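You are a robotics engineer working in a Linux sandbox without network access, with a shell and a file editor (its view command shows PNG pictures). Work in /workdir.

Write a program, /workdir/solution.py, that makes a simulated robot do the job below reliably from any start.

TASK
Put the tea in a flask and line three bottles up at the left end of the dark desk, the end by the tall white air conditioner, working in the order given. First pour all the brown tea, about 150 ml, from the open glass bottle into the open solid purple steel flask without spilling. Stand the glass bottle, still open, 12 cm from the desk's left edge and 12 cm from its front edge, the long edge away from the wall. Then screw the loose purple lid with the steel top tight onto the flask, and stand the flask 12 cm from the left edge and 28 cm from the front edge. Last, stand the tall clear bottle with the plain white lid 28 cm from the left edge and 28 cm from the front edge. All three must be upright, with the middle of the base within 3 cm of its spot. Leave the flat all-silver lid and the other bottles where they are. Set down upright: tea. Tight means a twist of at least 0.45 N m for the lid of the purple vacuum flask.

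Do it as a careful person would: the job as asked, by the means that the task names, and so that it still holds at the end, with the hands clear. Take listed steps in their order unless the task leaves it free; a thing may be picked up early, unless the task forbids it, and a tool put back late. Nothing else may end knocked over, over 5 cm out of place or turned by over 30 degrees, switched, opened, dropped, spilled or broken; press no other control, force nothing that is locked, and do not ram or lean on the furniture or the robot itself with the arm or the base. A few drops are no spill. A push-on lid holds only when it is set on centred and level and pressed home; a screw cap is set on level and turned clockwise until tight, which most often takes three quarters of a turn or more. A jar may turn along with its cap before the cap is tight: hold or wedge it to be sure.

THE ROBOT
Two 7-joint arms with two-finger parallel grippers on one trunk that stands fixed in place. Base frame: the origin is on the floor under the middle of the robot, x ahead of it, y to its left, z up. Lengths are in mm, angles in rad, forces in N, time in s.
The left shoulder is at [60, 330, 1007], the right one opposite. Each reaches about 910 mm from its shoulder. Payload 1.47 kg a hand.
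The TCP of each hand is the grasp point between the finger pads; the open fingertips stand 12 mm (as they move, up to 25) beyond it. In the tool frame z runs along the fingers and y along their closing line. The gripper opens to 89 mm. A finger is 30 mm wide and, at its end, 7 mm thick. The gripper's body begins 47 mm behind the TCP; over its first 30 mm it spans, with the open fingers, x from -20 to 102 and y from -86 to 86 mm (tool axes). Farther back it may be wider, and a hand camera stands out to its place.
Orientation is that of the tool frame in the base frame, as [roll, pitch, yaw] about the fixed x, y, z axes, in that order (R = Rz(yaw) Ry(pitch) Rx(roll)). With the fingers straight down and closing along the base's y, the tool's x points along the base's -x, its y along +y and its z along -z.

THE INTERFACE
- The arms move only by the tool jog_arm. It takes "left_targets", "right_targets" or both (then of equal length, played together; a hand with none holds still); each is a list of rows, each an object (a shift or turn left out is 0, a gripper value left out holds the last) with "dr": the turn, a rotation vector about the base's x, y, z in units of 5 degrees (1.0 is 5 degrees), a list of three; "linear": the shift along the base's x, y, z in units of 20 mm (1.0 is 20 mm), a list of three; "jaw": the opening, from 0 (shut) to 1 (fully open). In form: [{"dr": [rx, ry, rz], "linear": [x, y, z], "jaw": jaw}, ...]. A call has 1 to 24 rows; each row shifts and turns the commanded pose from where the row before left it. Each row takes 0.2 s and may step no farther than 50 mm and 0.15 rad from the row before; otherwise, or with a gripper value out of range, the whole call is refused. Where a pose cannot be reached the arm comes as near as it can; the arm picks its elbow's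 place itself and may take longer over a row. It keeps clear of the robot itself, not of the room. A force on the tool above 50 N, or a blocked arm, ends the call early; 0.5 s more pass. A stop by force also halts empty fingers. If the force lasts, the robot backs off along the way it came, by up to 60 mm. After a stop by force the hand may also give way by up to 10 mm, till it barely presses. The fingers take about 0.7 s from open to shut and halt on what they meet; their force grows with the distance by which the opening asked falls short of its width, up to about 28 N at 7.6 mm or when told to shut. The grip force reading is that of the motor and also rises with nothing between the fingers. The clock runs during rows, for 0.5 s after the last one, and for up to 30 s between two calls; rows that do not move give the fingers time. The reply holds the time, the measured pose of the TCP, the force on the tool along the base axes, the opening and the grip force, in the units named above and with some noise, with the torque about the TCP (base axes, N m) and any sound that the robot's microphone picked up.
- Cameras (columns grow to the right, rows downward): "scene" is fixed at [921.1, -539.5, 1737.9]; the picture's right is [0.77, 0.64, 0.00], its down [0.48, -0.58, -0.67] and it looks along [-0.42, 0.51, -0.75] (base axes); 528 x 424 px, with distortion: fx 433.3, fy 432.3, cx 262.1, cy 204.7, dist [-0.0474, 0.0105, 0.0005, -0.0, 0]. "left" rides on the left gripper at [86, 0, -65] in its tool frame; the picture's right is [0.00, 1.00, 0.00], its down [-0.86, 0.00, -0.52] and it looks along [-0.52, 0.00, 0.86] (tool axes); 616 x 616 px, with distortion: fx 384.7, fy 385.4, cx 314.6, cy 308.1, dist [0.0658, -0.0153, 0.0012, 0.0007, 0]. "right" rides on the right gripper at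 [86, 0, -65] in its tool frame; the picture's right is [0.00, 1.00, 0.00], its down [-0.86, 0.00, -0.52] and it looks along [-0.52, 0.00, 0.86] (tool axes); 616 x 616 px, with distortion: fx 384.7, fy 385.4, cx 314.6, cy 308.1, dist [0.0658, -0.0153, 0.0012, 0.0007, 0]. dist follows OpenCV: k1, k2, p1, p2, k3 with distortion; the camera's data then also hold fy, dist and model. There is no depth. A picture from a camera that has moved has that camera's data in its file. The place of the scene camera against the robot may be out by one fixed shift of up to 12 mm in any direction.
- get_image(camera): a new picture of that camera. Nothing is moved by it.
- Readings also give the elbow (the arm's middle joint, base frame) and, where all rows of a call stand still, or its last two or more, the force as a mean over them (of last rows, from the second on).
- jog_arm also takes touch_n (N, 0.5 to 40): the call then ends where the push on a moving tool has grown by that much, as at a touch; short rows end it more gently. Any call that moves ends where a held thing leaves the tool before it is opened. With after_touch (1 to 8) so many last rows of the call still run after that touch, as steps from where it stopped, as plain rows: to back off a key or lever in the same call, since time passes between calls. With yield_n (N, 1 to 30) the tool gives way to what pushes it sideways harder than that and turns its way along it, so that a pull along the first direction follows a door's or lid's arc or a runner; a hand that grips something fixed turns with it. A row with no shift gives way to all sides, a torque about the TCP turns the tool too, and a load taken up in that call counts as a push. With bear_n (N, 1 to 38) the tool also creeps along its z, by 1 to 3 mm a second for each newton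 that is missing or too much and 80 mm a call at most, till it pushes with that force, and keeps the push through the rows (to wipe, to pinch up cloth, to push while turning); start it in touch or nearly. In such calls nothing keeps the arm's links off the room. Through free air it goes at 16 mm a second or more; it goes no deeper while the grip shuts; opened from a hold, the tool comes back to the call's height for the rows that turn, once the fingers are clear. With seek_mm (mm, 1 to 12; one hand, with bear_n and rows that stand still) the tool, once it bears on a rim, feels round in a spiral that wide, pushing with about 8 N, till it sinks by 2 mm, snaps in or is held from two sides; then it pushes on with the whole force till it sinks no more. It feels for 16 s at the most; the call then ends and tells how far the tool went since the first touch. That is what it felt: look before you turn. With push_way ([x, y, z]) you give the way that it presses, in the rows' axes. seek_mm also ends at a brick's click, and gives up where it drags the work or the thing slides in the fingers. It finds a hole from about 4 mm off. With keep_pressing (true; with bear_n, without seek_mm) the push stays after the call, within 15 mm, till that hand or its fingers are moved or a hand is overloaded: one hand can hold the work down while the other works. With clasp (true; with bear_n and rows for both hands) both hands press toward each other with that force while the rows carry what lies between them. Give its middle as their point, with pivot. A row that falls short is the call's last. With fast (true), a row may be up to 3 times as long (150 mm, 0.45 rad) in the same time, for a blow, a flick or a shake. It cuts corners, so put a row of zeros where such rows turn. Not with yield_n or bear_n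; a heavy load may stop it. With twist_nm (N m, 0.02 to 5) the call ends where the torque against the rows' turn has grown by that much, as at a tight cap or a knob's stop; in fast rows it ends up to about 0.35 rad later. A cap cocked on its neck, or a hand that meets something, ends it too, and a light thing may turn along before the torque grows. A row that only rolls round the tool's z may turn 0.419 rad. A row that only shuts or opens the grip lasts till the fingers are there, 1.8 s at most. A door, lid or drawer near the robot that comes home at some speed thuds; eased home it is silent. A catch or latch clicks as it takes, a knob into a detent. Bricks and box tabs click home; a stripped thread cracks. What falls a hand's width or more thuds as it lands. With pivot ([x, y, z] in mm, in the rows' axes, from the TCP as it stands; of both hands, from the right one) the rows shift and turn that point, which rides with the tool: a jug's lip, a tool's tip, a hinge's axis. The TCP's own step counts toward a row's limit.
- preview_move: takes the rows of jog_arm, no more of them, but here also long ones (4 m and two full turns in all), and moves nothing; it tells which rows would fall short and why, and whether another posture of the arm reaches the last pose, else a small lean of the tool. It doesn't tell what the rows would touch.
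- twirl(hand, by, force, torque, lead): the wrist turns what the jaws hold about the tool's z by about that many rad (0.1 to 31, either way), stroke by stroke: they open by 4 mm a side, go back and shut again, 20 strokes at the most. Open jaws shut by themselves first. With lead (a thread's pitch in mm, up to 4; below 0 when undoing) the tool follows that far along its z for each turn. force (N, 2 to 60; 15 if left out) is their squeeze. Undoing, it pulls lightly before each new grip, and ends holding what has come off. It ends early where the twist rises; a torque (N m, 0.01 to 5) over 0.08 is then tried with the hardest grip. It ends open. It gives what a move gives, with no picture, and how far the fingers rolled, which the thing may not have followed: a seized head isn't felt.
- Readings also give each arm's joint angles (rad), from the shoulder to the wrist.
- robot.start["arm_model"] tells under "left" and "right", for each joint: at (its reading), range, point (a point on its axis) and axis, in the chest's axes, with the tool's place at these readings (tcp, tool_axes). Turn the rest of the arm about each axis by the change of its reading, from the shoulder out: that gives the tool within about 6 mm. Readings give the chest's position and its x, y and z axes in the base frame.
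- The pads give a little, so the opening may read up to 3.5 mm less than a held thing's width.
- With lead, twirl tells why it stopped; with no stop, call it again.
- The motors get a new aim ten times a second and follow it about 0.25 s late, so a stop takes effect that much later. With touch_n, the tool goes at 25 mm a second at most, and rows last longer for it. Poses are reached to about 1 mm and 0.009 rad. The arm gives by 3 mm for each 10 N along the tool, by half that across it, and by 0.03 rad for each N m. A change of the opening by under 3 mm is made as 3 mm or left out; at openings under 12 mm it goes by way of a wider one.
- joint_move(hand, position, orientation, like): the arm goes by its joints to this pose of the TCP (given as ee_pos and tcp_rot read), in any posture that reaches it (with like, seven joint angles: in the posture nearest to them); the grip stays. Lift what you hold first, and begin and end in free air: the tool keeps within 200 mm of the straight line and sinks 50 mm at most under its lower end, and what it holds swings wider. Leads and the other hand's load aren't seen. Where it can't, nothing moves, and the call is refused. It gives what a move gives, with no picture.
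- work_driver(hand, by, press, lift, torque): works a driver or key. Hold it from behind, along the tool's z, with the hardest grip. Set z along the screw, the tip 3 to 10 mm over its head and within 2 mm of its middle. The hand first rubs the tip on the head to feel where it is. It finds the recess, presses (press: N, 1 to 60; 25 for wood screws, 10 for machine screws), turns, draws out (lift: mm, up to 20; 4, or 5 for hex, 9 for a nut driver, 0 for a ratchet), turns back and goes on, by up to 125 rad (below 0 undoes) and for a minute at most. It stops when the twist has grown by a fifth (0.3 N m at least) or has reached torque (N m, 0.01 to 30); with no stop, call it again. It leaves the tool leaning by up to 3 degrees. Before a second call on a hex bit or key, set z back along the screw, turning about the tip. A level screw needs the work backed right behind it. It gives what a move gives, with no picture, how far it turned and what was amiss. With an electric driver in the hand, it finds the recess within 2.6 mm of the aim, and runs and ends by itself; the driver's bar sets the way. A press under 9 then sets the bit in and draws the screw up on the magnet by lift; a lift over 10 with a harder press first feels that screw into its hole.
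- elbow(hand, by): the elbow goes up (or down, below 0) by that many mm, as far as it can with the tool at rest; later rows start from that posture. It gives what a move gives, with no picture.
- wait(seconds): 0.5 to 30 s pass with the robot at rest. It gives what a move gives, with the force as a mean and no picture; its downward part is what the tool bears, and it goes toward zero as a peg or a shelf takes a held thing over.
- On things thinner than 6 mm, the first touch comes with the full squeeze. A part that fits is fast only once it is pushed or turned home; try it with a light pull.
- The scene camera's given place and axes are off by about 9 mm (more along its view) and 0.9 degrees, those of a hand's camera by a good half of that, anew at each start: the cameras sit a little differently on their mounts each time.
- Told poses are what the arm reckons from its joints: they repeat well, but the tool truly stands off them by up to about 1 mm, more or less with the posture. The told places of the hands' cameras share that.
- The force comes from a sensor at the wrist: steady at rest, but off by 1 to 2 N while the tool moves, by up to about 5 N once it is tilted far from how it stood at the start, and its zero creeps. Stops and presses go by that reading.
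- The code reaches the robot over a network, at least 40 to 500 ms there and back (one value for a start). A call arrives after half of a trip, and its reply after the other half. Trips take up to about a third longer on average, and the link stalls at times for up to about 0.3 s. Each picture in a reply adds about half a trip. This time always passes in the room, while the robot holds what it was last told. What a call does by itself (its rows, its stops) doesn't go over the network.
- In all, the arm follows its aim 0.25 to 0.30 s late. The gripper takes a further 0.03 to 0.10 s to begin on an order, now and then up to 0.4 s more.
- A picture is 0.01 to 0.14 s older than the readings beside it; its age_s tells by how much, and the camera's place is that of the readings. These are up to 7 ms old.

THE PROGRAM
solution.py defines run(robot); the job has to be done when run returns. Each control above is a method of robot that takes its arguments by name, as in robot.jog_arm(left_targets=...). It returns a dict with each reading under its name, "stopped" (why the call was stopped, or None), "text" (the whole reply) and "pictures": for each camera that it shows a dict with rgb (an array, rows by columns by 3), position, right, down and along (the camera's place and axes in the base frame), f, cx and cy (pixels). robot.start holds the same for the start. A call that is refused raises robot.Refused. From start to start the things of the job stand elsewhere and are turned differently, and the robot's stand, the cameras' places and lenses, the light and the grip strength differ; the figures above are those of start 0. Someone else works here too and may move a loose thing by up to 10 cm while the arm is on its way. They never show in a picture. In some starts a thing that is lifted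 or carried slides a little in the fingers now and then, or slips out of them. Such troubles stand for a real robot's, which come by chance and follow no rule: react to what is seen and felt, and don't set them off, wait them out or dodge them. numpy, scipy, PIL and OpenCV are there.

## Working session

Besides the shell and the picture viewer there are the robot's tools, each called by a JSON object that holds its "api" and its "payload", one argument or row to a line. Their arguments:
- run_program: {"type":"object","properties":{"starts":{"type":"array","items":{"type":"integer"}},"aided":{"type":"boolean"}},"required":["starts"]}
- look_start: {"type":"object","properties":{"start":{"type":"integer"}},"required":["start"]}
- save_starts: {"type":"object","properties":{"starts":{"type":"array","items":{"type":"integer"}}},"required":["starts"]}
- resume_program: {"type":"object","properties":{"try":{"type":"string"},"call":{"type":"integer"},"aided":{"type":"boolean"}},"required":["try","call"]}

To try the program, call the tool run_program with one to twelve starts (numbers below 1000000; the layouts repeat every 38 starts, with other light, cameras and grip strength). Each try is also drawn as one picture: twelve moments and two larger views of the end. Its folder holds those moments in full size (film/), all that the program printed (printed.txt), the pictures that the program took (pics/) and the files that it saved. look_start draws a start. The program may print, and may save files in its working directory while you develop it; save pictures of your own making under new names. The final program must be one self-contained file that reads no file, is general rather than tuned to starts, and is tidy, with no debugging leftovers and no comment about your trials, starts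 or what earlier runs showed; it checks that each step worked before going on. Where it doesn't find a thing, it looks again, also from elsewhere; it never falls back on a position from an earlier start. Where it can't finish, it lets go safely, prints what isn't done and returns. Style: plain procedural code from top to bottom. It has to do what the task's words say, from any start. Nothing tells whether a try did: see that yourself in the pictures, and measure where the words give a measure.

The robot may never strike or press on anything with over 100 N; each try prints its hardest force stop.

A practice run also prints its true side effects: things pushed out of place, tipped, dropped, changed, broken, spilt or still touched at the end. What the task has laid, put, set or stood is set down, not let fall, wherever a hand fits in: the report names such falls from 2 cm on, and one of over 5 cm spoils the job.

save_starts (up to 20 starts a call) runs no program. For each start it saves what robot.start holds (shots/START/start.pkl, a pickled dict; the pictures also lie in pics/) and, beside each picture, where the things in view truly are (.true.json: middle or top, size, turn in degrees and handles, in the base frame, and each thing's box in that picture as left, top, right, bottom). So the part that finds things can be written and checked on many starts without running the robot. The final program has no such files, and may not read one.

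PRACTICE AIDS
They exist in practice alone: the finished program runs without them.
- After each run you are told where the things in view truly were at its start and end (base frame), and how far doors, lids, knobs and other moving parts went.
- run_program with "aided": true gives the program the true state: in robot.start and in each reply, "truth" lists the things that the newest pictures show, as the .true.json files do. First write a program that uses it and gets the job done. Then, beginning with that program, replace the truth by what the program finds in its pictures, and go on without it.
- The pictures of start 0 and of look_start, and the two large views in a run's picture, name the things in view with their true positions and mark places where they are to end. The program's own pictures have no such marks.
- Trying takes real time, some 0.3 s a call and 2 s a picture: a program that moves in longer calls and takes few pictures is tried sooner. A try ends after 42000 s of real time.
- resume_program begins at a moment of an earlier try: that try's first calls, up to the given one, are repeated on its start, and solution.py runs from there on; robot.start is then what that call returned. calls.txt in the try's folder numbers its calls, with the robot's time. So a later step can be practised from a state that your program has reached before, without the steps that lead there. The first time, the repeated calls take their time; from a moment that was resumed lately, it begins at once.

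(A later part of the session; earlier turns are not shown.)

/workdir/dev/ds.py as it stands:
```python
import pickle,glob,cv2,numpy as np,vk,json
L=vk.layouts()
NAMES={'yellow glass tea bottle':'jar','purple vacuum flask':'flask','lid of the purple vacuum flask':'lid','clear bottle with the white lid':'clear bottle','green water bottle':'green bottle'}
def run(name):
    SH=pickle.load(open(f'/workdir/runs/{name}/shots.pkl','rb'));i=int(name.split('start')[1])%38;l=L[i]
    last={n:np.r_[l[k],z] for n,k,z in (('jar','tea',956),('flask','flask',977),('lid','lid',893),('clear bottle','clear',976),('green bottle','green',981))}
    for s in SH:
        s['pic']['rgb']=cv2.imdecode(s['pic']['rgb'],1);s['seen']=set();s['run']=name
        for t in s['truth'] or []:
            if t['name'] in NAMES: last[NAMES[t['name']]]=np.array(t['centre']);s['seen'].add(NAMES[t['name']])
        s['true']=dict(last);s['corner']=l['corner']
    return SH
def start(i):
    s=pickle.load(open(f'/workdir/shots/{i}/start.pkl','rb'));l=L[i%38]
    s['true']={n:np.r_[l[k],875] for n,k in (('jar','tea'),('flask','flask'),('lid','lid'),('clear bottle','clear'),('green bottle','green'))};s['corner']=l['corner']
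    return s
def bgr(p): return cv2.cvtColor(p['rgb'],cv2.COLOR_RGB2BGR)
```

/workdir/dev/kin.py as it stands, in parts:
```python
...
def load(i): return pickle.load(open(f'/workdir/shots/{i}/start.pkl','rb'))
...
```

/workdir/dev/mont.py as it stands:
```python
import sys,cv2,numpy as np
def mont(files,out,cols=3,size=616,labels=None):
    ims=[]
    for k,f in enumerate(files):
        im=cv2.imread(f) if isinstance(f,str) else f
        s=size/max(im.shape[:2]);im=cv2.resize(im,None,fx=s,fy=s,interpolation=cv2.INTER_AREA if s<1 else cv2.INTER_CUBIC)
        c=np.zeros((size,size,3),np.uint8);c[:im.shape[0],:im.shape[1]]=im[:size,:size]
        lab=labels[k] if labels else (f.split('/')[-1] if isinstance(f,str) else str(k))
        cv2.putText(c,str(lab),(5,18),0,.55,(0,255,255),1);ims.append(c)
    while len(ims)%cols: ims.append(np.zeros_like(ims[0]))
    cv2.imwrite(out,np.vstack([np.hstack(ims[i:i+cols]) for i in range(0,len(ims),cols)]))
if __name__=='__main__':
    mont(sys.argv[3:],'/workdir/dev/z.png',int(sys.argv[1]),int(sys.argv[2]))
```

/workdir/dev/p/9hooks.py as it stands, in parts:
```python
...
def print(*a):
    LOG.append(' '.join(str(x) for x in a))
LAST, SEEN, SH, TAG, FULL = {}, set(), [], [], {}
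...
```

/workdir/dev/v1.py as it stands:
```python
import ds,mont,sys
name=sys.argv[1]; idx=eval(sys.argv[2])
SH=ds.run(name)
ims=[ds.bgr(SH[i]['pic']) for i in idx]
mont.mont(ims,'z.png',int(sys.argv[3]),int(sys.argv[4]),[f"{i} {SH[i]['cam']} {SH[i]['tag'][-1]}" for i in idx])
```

View /workdir/dev/z.png

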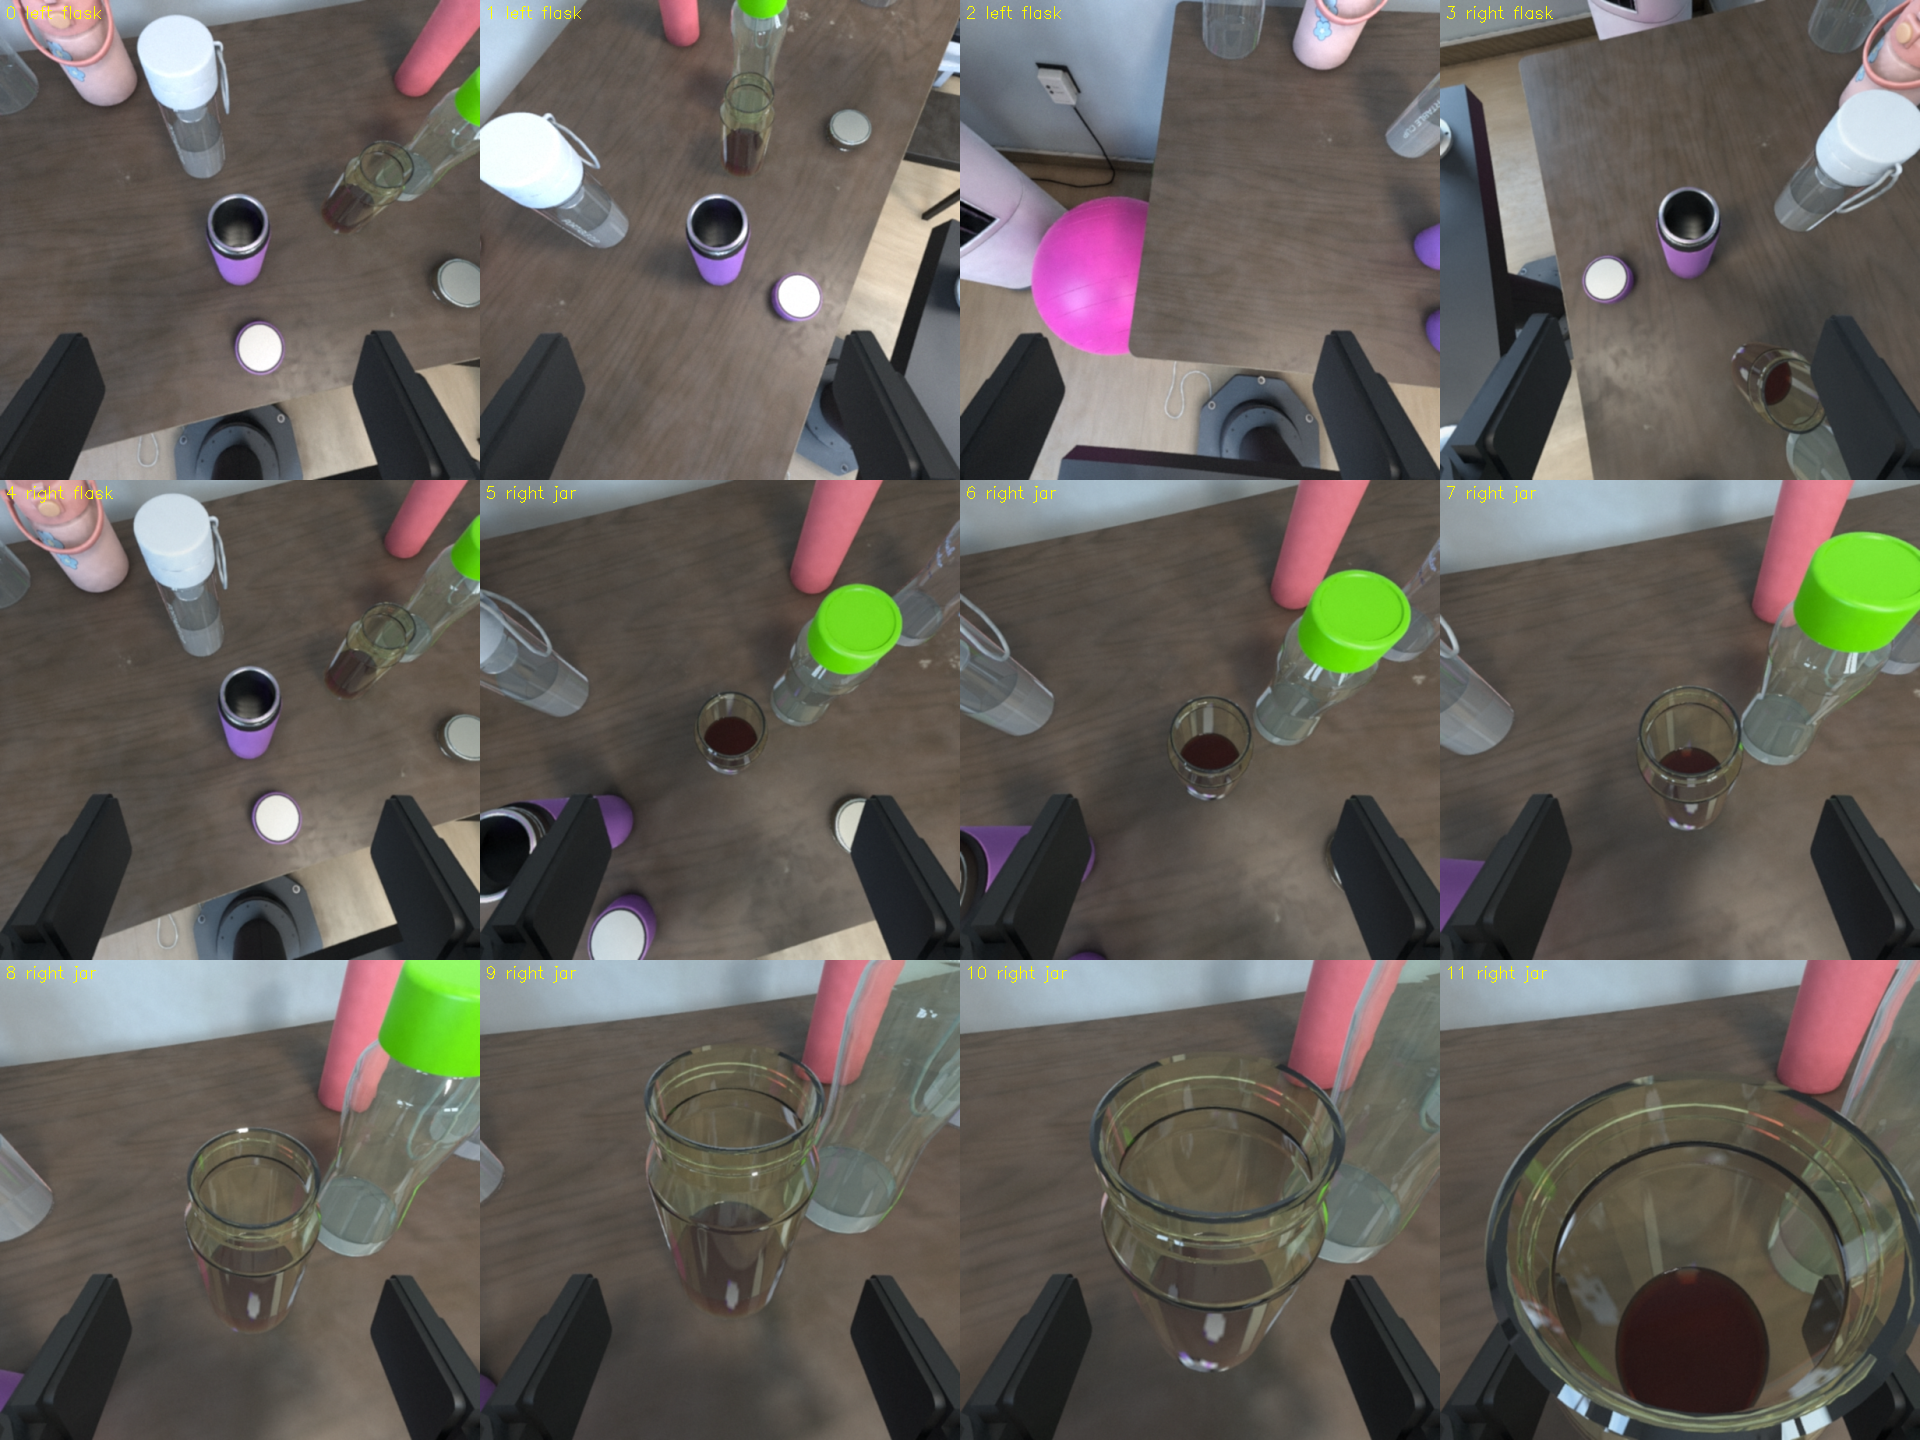

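```bash
cd /workdir/dev; python3 v1.py 010_start4 "[12,13,14,15,16,20,22,23,24,25,26,28,29,31,32,33,34,36,37,38]" 5 390; cp z.png z1.png; python3 v1.py 010_start4 "[39,40,41,42,43,44,45,46,47,48,50,51,53,54,55,56,58,59,61,62]" 5 390
```

```text
(no output)
```

View /workdir/dev/z1.png

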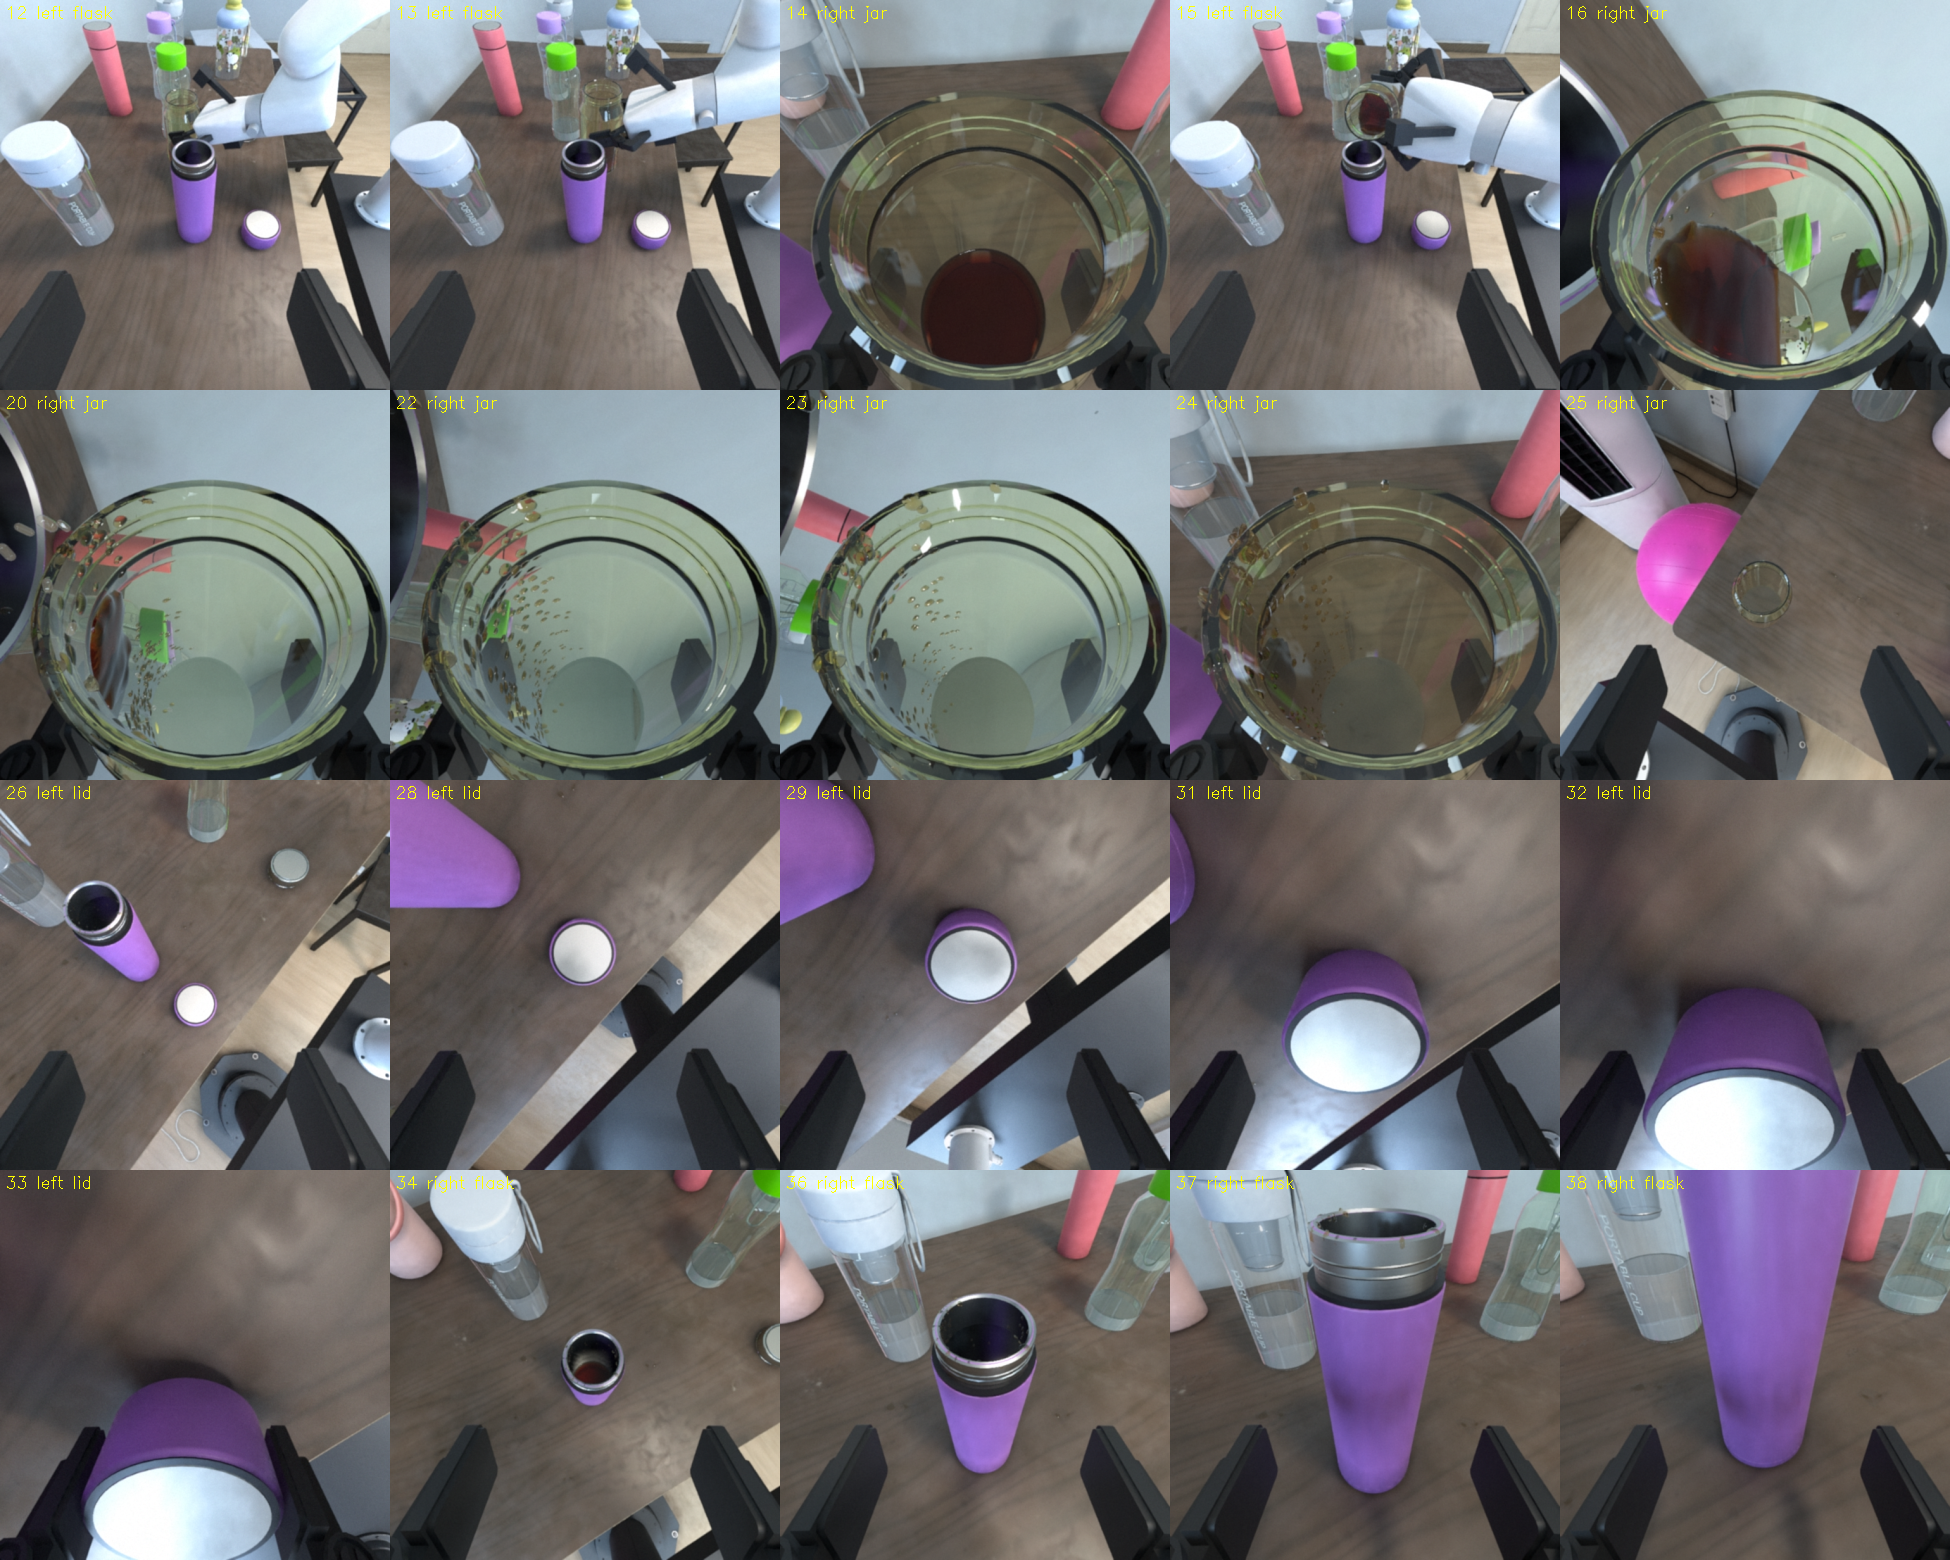

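View /workdir/dev/z.png

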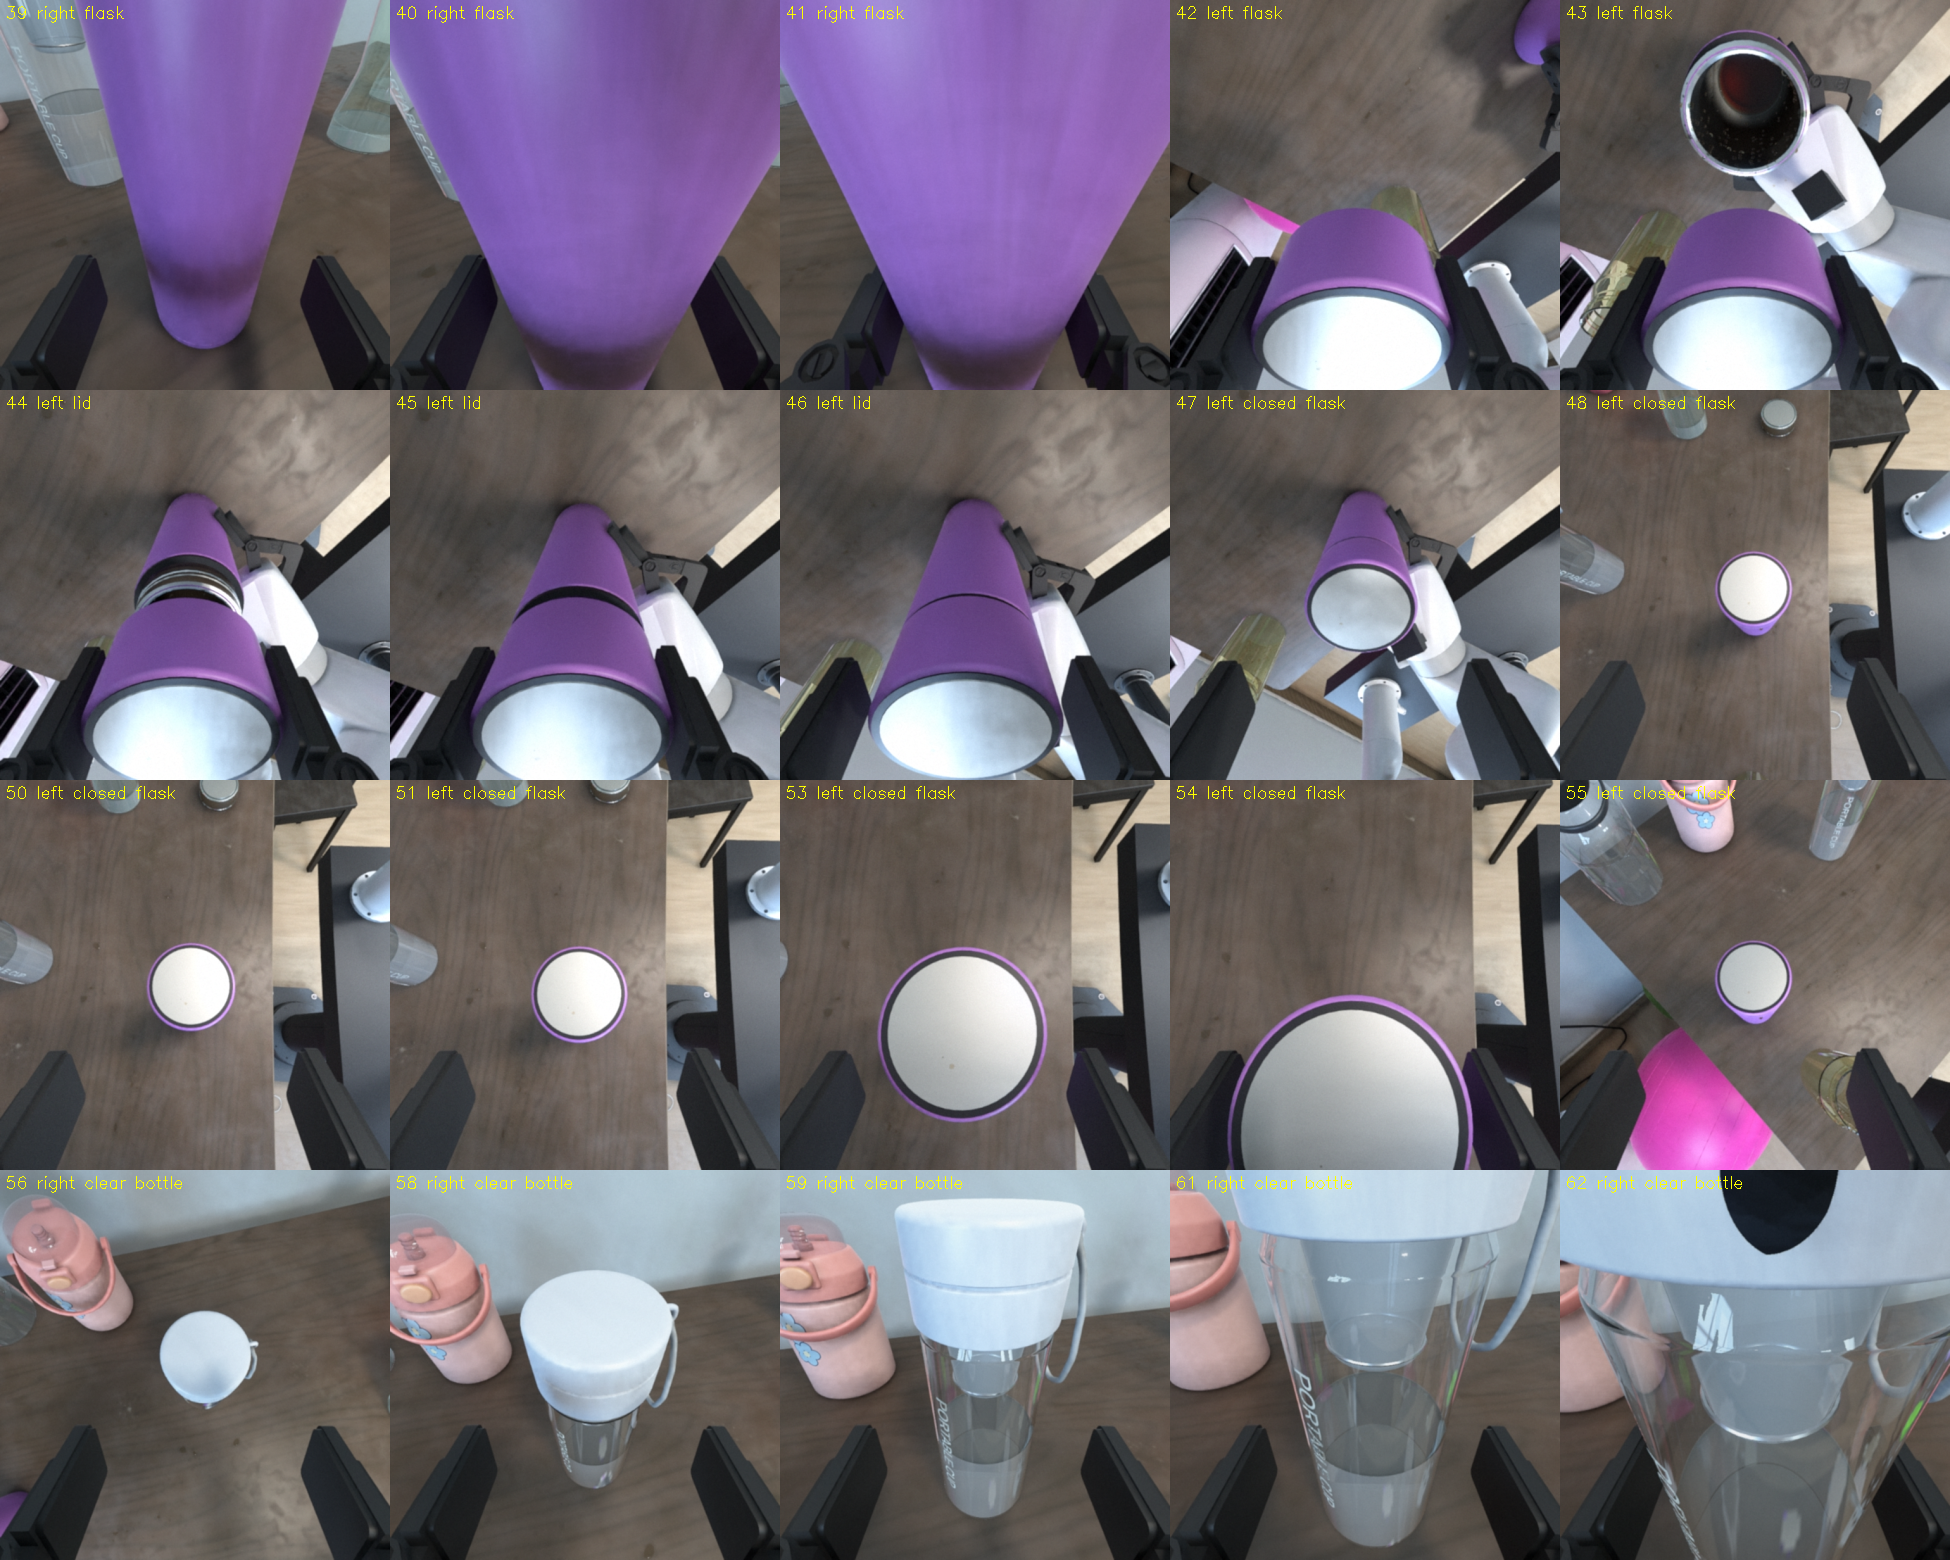

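```bash
cd /workdir/dev; cat > geo.py <<'E'
import ds,cv2,numpy as np,pickle,sys
from scipy.spatial.transform import Rotation as Rot
from scipy.optimize import least_squares
from scipy.ndimage import map_coordinates as mc
np.set_printoptions(precision=2,suppress=True,linewidth=200)
RUNS=['008_start0','008_start19']+['010_start%d'%i for i in (1,2,4,5,6,7,8,10)]
def cam(p,c):
    A=np.array([p['right'],p['down'],p['along']]).T
    return np.array(p['position'])+A@c[:3], A@Rot.from_rotvec(c[3:]/300).as_matrix()
def proj(p,X,c=np.zeros(6)):
    o,A=cam(p,c);q=(X-o)@A;x,y=q[...,0]/q[...,2],q[...,1]/q[...,2];k1,k2,p1,p2,k3=p['dist'];r=x*x+y*y;s=1+r*(k1+r*(k2+r*k3))
    return np.stack([p['cx']+p['f']*(x*s+2*p1*x*y+p2*(r+2*x*x)),p['cy']+p['fy']*(y*s+p1*(r+2*y*y)+2*p2*x*y)],-1)
def onz(p,uv,z,c=np.zeros(6)):
    K=np.array([[p['f'],0,p['cx']],[0,p['fy'],p['cy']],[0,0,1.]])
    n=cv2.undistortPoints(np.array(uv,float).reshape(-1,1,2),K,np.array(p['dist'],float)).reshape(-1,2)
    o,A=cam(p,c);d=np.c_[n,np.ones(len(n))]@A.T
    return o+d*((z-o[2])/d[:,2])[:,None]
def plan(p,X,z,half=50,res=.25,c=np.zeros(6)):
    g=np.arange(-half,half+.01,res);x,y=np.meshgrid(g,g);P=np.stack([X[0]-y,X[1]-x,0*x+z],-1)
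    uv=proj(p,P,c).astype(np.float32);return cv2.remap(ds.bgr(p),uv[...,0],uv[...,1],cv2.INTER_CUBIC)
def ringpts(p,X,z,r,sign,c,wide=12):
    g=cv2.GaussianBlur(p['rgb'].astype(np.float32).mean(2),(0,0),.7);L=np.log(g+15)
    a=np.linspace(0,2*np.pi,48,endpoint=False);e=np.c_[np.cos(a),np.sin(a),0*a];X=np.r_[X[:2],z]
    def samp(P,im):
        uv=proj(p,P,c);return mc(im,[uv[...,1],uv[...,0]],order=1,cval=np.nan)
    if wide:
        gg=np.arange(-wide,wide+.1,1.);O=np.stack(np.meshgrid(gg,gg,[0.]),-1).reshape(-1,1,3);best=None
        for rr in (r*.94,r*.97,r,r*1.03,r*1.06):
            s=np.nan_to_num(np.tanh(2*sign*(samp(X+O+(rr-1)*e,L)-samp(X+O+(rr+1)*e,L)))).mean(1)
            if best is None or s.max()>best[0]: best=(s.max(),X+O[s.argmax(),0],rr)
        if best[0]<.55: return None
        _,X,r=best
    d=np.arange(-2,2.01,.05);P=X+(r+d)[None,:,None]*e[:,None];v=samp(P,g**1.0);gr=-sign*(v[:,12:]-v[:,:-12]);ok=np.isfinite(gr).all(1)
    gr=np.nan_to_num(gr);w=np.maximum(gr-.6*gr.max(1)[:,None],0);k=(w*d[6:-6]).sum(1)/(w.sum(1)+1e-9);ok&=(gr.max(1)>4)&(abs(k)<1.2)
    if ok.sum()<24: return None
    return proj(p,X+(r+k)[:,None]*e,c)[ok]
if __name__=='__main__':
  obs=[]
  for ri,name in enumerate(RUNS):
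    for i,s in enumerate(ds.run(name)):
        p=s['pic'];T=s['true']
        for n,dz,r,sg in (('flask',102,26,-1),('lid',18,29.5,1)):
            if n not in s['seen'] or (n=='flask' and T['lid'][2]>1060 and np.linalg.norm((T['lid']-T['flask'])[:2])<20): continue
            if p['position'][2]<T[n][2]+dz+40: continue
            uv=ringpts(p,T[n],T[n][2]+dz,r,sg,np.zeros(6))
            if uv is not None: obs.append(dict(run=ri,i=i,cam=s['cam'],n=n,X=T[n],uv=uv,p={k:v for k,v in p.items() if k!='rgb'}))
    print(name,len(obs),flush=True)
  pickle.dump(obs,open('obs.pkl','wb'))
E
time python3 geo.py
cat > geo2.py <<'E'
from geo import *
obs=pickle.load(open('obs.pkl','rb'))
def res(x,show=False):
    G={'flask':x[:2],'lid':x[2:4]};C=x[4:].reshape(-1,2,6);out=[]
    for o in obs:
        c=C[o['run'],int(o['cam']=='right')];dz,r=G[o['n']];P=onz(o['p'],o['uv'],o['X'][2]+dz,c)[:,:2]-o['X'][:2];d=np.linalg.norm(P,axis=1)
        A=np.c_[P/d[:,None],np.ones(len(d))];e=d-r
        if 'w' not in o:
            w=np.ones(len(d))
            for _ in range(4): k=np.linalg.lstsq(A*w[:,None],e*w,rcond=None)[0];w=1/np.sqrt(1+((e-A@k)/.3)**2)
            o['w']=w
        w=o['w'];k=np.linalg.lstsq(A*w[:,None],e*w,rcond=None)[0]
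        dist=np.linalg.norm(o['X']+[0,0,dz]-o['p']['position'])
        if show and o['run'] in (4,): print(o['run'],o['i'],o['cam'],o['n'],k,round(dist))
        out.append(k*[1,1,min(4,400/dist)])
    return np.r_[np.concatenate(out),x[4:]/30]
from scipy.sparse import lil_matrix
x=np.r_[102,26,18,29.5,np.zeros(120)];S=lil_matrix((3*len(obs)+120,124));S[:3*len(obs),:4]=1
for j,o in enumerate(obs): b=4+6*(2*o['run']+int(o['cam']=='right'));S[3*j:3*j+3,b:b+6]=1
for j in range(120): S[3*len(obs)+j,4+j]=1
r=least_squares(res,x,loss='soft_l1',f_scale=.5,jac_sparsity=S,max_nfev=30);print(r.x[:4]);print(r.x[4:].reshape(-1,12));res(r.x,True)
print(np.median(abs(r.fun[:-120].reshape(-1,3)),0));pickle.dump({n:dict(left=c[0],right=c[1]) for n,c in zip(RUNS,r.x[4:].reshape(-1,2,6))},open('cal.pkl','wb'))
E
time python3 geo2.py
```

```text
008_start0 49
008_start19 104
010_start1 157
010_start2 184
010_start4 226
010_start5 274
010_start6 324
010_start7 382
010_start8 405
010_start10 447
[101.71  25.72  18.7   29.76]
[[ -0.17  -4.47  -5.78  -0.02   1.38   0.21  -0.66   1.17  -8.64  -2.74  -0.63   3.35]
 [ -1.85  -1.08  -2.45   0.41   1.45  -0.48   3.31   3.89   0.91  -1.51   2.55  -2.59]
 [ -3.71   0.79   6.74   2.29  -0.69   2.31   0.9   -2.61  -2.37   0.26  -1.89  -0.68]
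 [  2.2   -1.8  -11.67  -0.88   1.17   1.41  -0.92  -0.     6.83  -1.24   2.41   2.07]
 [  5.17  -5.27   4.19   1.21   2.04   1.24  -3.29  -0.97   1.72  -1.28  -1.42  -0.85]
 [  0.11  -3.97  -3.42  -0.05   0.35   0.42   0.99  -4.32   3.99   1.95  -1.44  -4.3 ]
 [ -5.82   0.82   2.84   0.36  -0.96   0.32   1.23  -0.54   3.72  -2.9    0.69  -0.77]
 [  3.24   3.08  -0.3   -4.32   0.04   0.85  -3.23  -2.05  -3.75  -3.64  -0.62   0.14]
 [ -0.97  -1.54  -4.46   1.77   4.71   5.7    1.41  -1.67   7.83   1.73  -2.25  -1.69]
 [  2.    -5.64   2.21   1.14   0.88   0.52  -0.45   0.81  -0.49  -1.42  -3.92   0.25]]
4 0 left flask [-0.85 -1.08 -0.01] 302
4 0 left lid [-0.16 -1.   -0.02] 451
4 1 left flask [-0.24 -0.17 -0.1 ] 303
4 1 left lid [ 0.33 -0.66  0.12] 467
4 3 right flask [-1.96 -2.54 -0.09] 303
4 3 right lid [-1.13 -1.64 -0.07] 471
4 4 right flask [-0.23 -0.42  0.09] 304
4 4 right lid [ 0.6  -0.38  0.01] 452
4 5 right lid [ 0.5  -0.04 -0.  ] 452
4 12 left flask [-0.24  0.26 -0.67] 353
4 12 left lid [ 0.15 -0.01  0.02] 488
4 13 left flask [-0.25  0.19 -0.65] 353
4 13 left lid [ 0.15 -0.07 -0.04] 488
4 15 left flask [-0.19  0.24 -0.68] 353
4 15 left lid [ 0.09 -0.1  -0.09] 488
4 17 left flask [ 0.17  0.22 -0.46] 353
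4 17 left lid [ 0.13 -0.1  -0.06] 488
4 19 left flask [ 0.49 -0.02 -0.47] 353
4 19 left lid [ 0.22 -0.07 -0.05] 488
4 21 left flask [ 0.33  0.73 -0.87] 353
4 21 left lid [ 0.22 -0.05 -0.04] 488
4 26 left flask [-0.07 -0.77  0.07] 285
4 26 left lid [ 0.37 -0.69  0.02] 402
4 27 left flask [-0.34 -0.55  0.22] 215
4 27 left lid [-0.06 -0.56  0.08] 335
4 28 left lid [-0.07 -0.51  0.14] 258
4 29 left lid [-0.18 -0.49  0.2 ] 188
4 30 left lid [-0.5  -0.12  0.29] 150
4 34 right flask [-0.01 -0.27  0.09] 241
4 35 right flask [-0.02  0.25  0.25] 193
4 36 right flask [0.19 0.04 0.16] 146
4 43 left flask [ 0.17 -1.51  0.11] 127
4 47 left lid [-0.37 -0.32  0.17] 153
4 48 left lid [ 0.8  -0.16  0.05] 222
4 49 left lid [ 0.71 -0.03  0.02] 208
4 50 left lid [0.76 0.05 0.06] 193
4 51 left lid [0.6  0.25 0.07] 178
4 52 left lid [ 0.68 -0.05  0.05] 133
4 53 left lid [0.73 0.03 0.  ] 104
4 54 left lid [ 0.56  0.2  -0.03] 81
4 55 left lid [-0.06 -0.28  0.11] 222
4 63 right lid [ 0.32 -0.25  0.2 ] 278
[0.24 0.24 0.12]
real	0m27.495s
user	0m27.003s
sys	0m0.496s

real	0m9.833s
user	0m9.954s
sys	0m0.052s
```

```bash
cd /workdir/dev; cat > geo3.py <<'E'
from geo import *
import mont
CAL=pickle.load(open('cal.pkl','rb'))
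def side(p,X,c,z0=-15,z1=245,half=65,res=1/3):
    o,A=cam(p,c);d=(X-o)*[1,1,0];d/=np.linalg.norm(d);r=np.array([d[1],-d[0],0])
    u,z=np.meshgrid(np.arange(-half,half+.01,res),np.arange(z1,z0,-res));P=np.r_[X[:2],875]+u[...,None]*r+z[...,None]*[0,0,1]
    uv=proj(p,P,c).astype(np.float32);im=cv2.remap(ds.bgr(p),uv[...,0],uv[...,1],cv2.INTER_CUBIC)
    for a in range(-60,61,10):
        for b in range(0,241,20): cv2.circle(im,(int((a+half)/res),int((z1-b)/res)),1,(0,0,255) if a==0 or b%100==0 else (0,255,0),-1)
    return im
if __name__=='__main__':
    name='010_start4';SH=ds.run(name);ims=[];labs=[]
    for i,n,z in ((5,'jar',162),(7,'jar',162),(8,'jar',162),(9,'jar',162),(11,'jar',162),(25,'jar',162),(34,'flask',203.7),(36,'flask',203.7),(43,'flask',203.7),(1,'flask',203.7),(53,'lid',None),(29,'lid',None),(56,'clear bottle',228),(58,'clear bottle',228),(0,'clear bottle',228),(1,'clear bottle',228),(3,'clear bottle',228),(63,'clear bottle',228),(5,'green bottle',219),(6,'green bottle',219)):
        s=SH[i];X=s['true'][n];im=plan(s['pic'],X,875+z if z else X[2]+18.7,c=CAL[name][s['cam']])
        for r in (20,30,40):
            for a in np.arange(0,6.28,np.pi/8): cv2.circle(im,(int(200+4*r*np.cos(a)),int(200+4*r*np.sin(a))),1,(0,0,255),-1)
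        ims.append(im);labs.append(f'{i} {n}')
    mont.mont(ims,'z.png',5,401,labs)
    ims=[side(SH[i]['pic'],SH[i]['true'][n],CAL[name][SH[i]['cam']]) for i,n in ((9,'jar'),(37,'flask'),(59,'clear bottle'),(12,'clear bottle'),(7,'green bottle'))]
    cv2.imwrite('z1.png',np.hstack(ims))
E
python3 geo3.py
```

```text
(no output)
```

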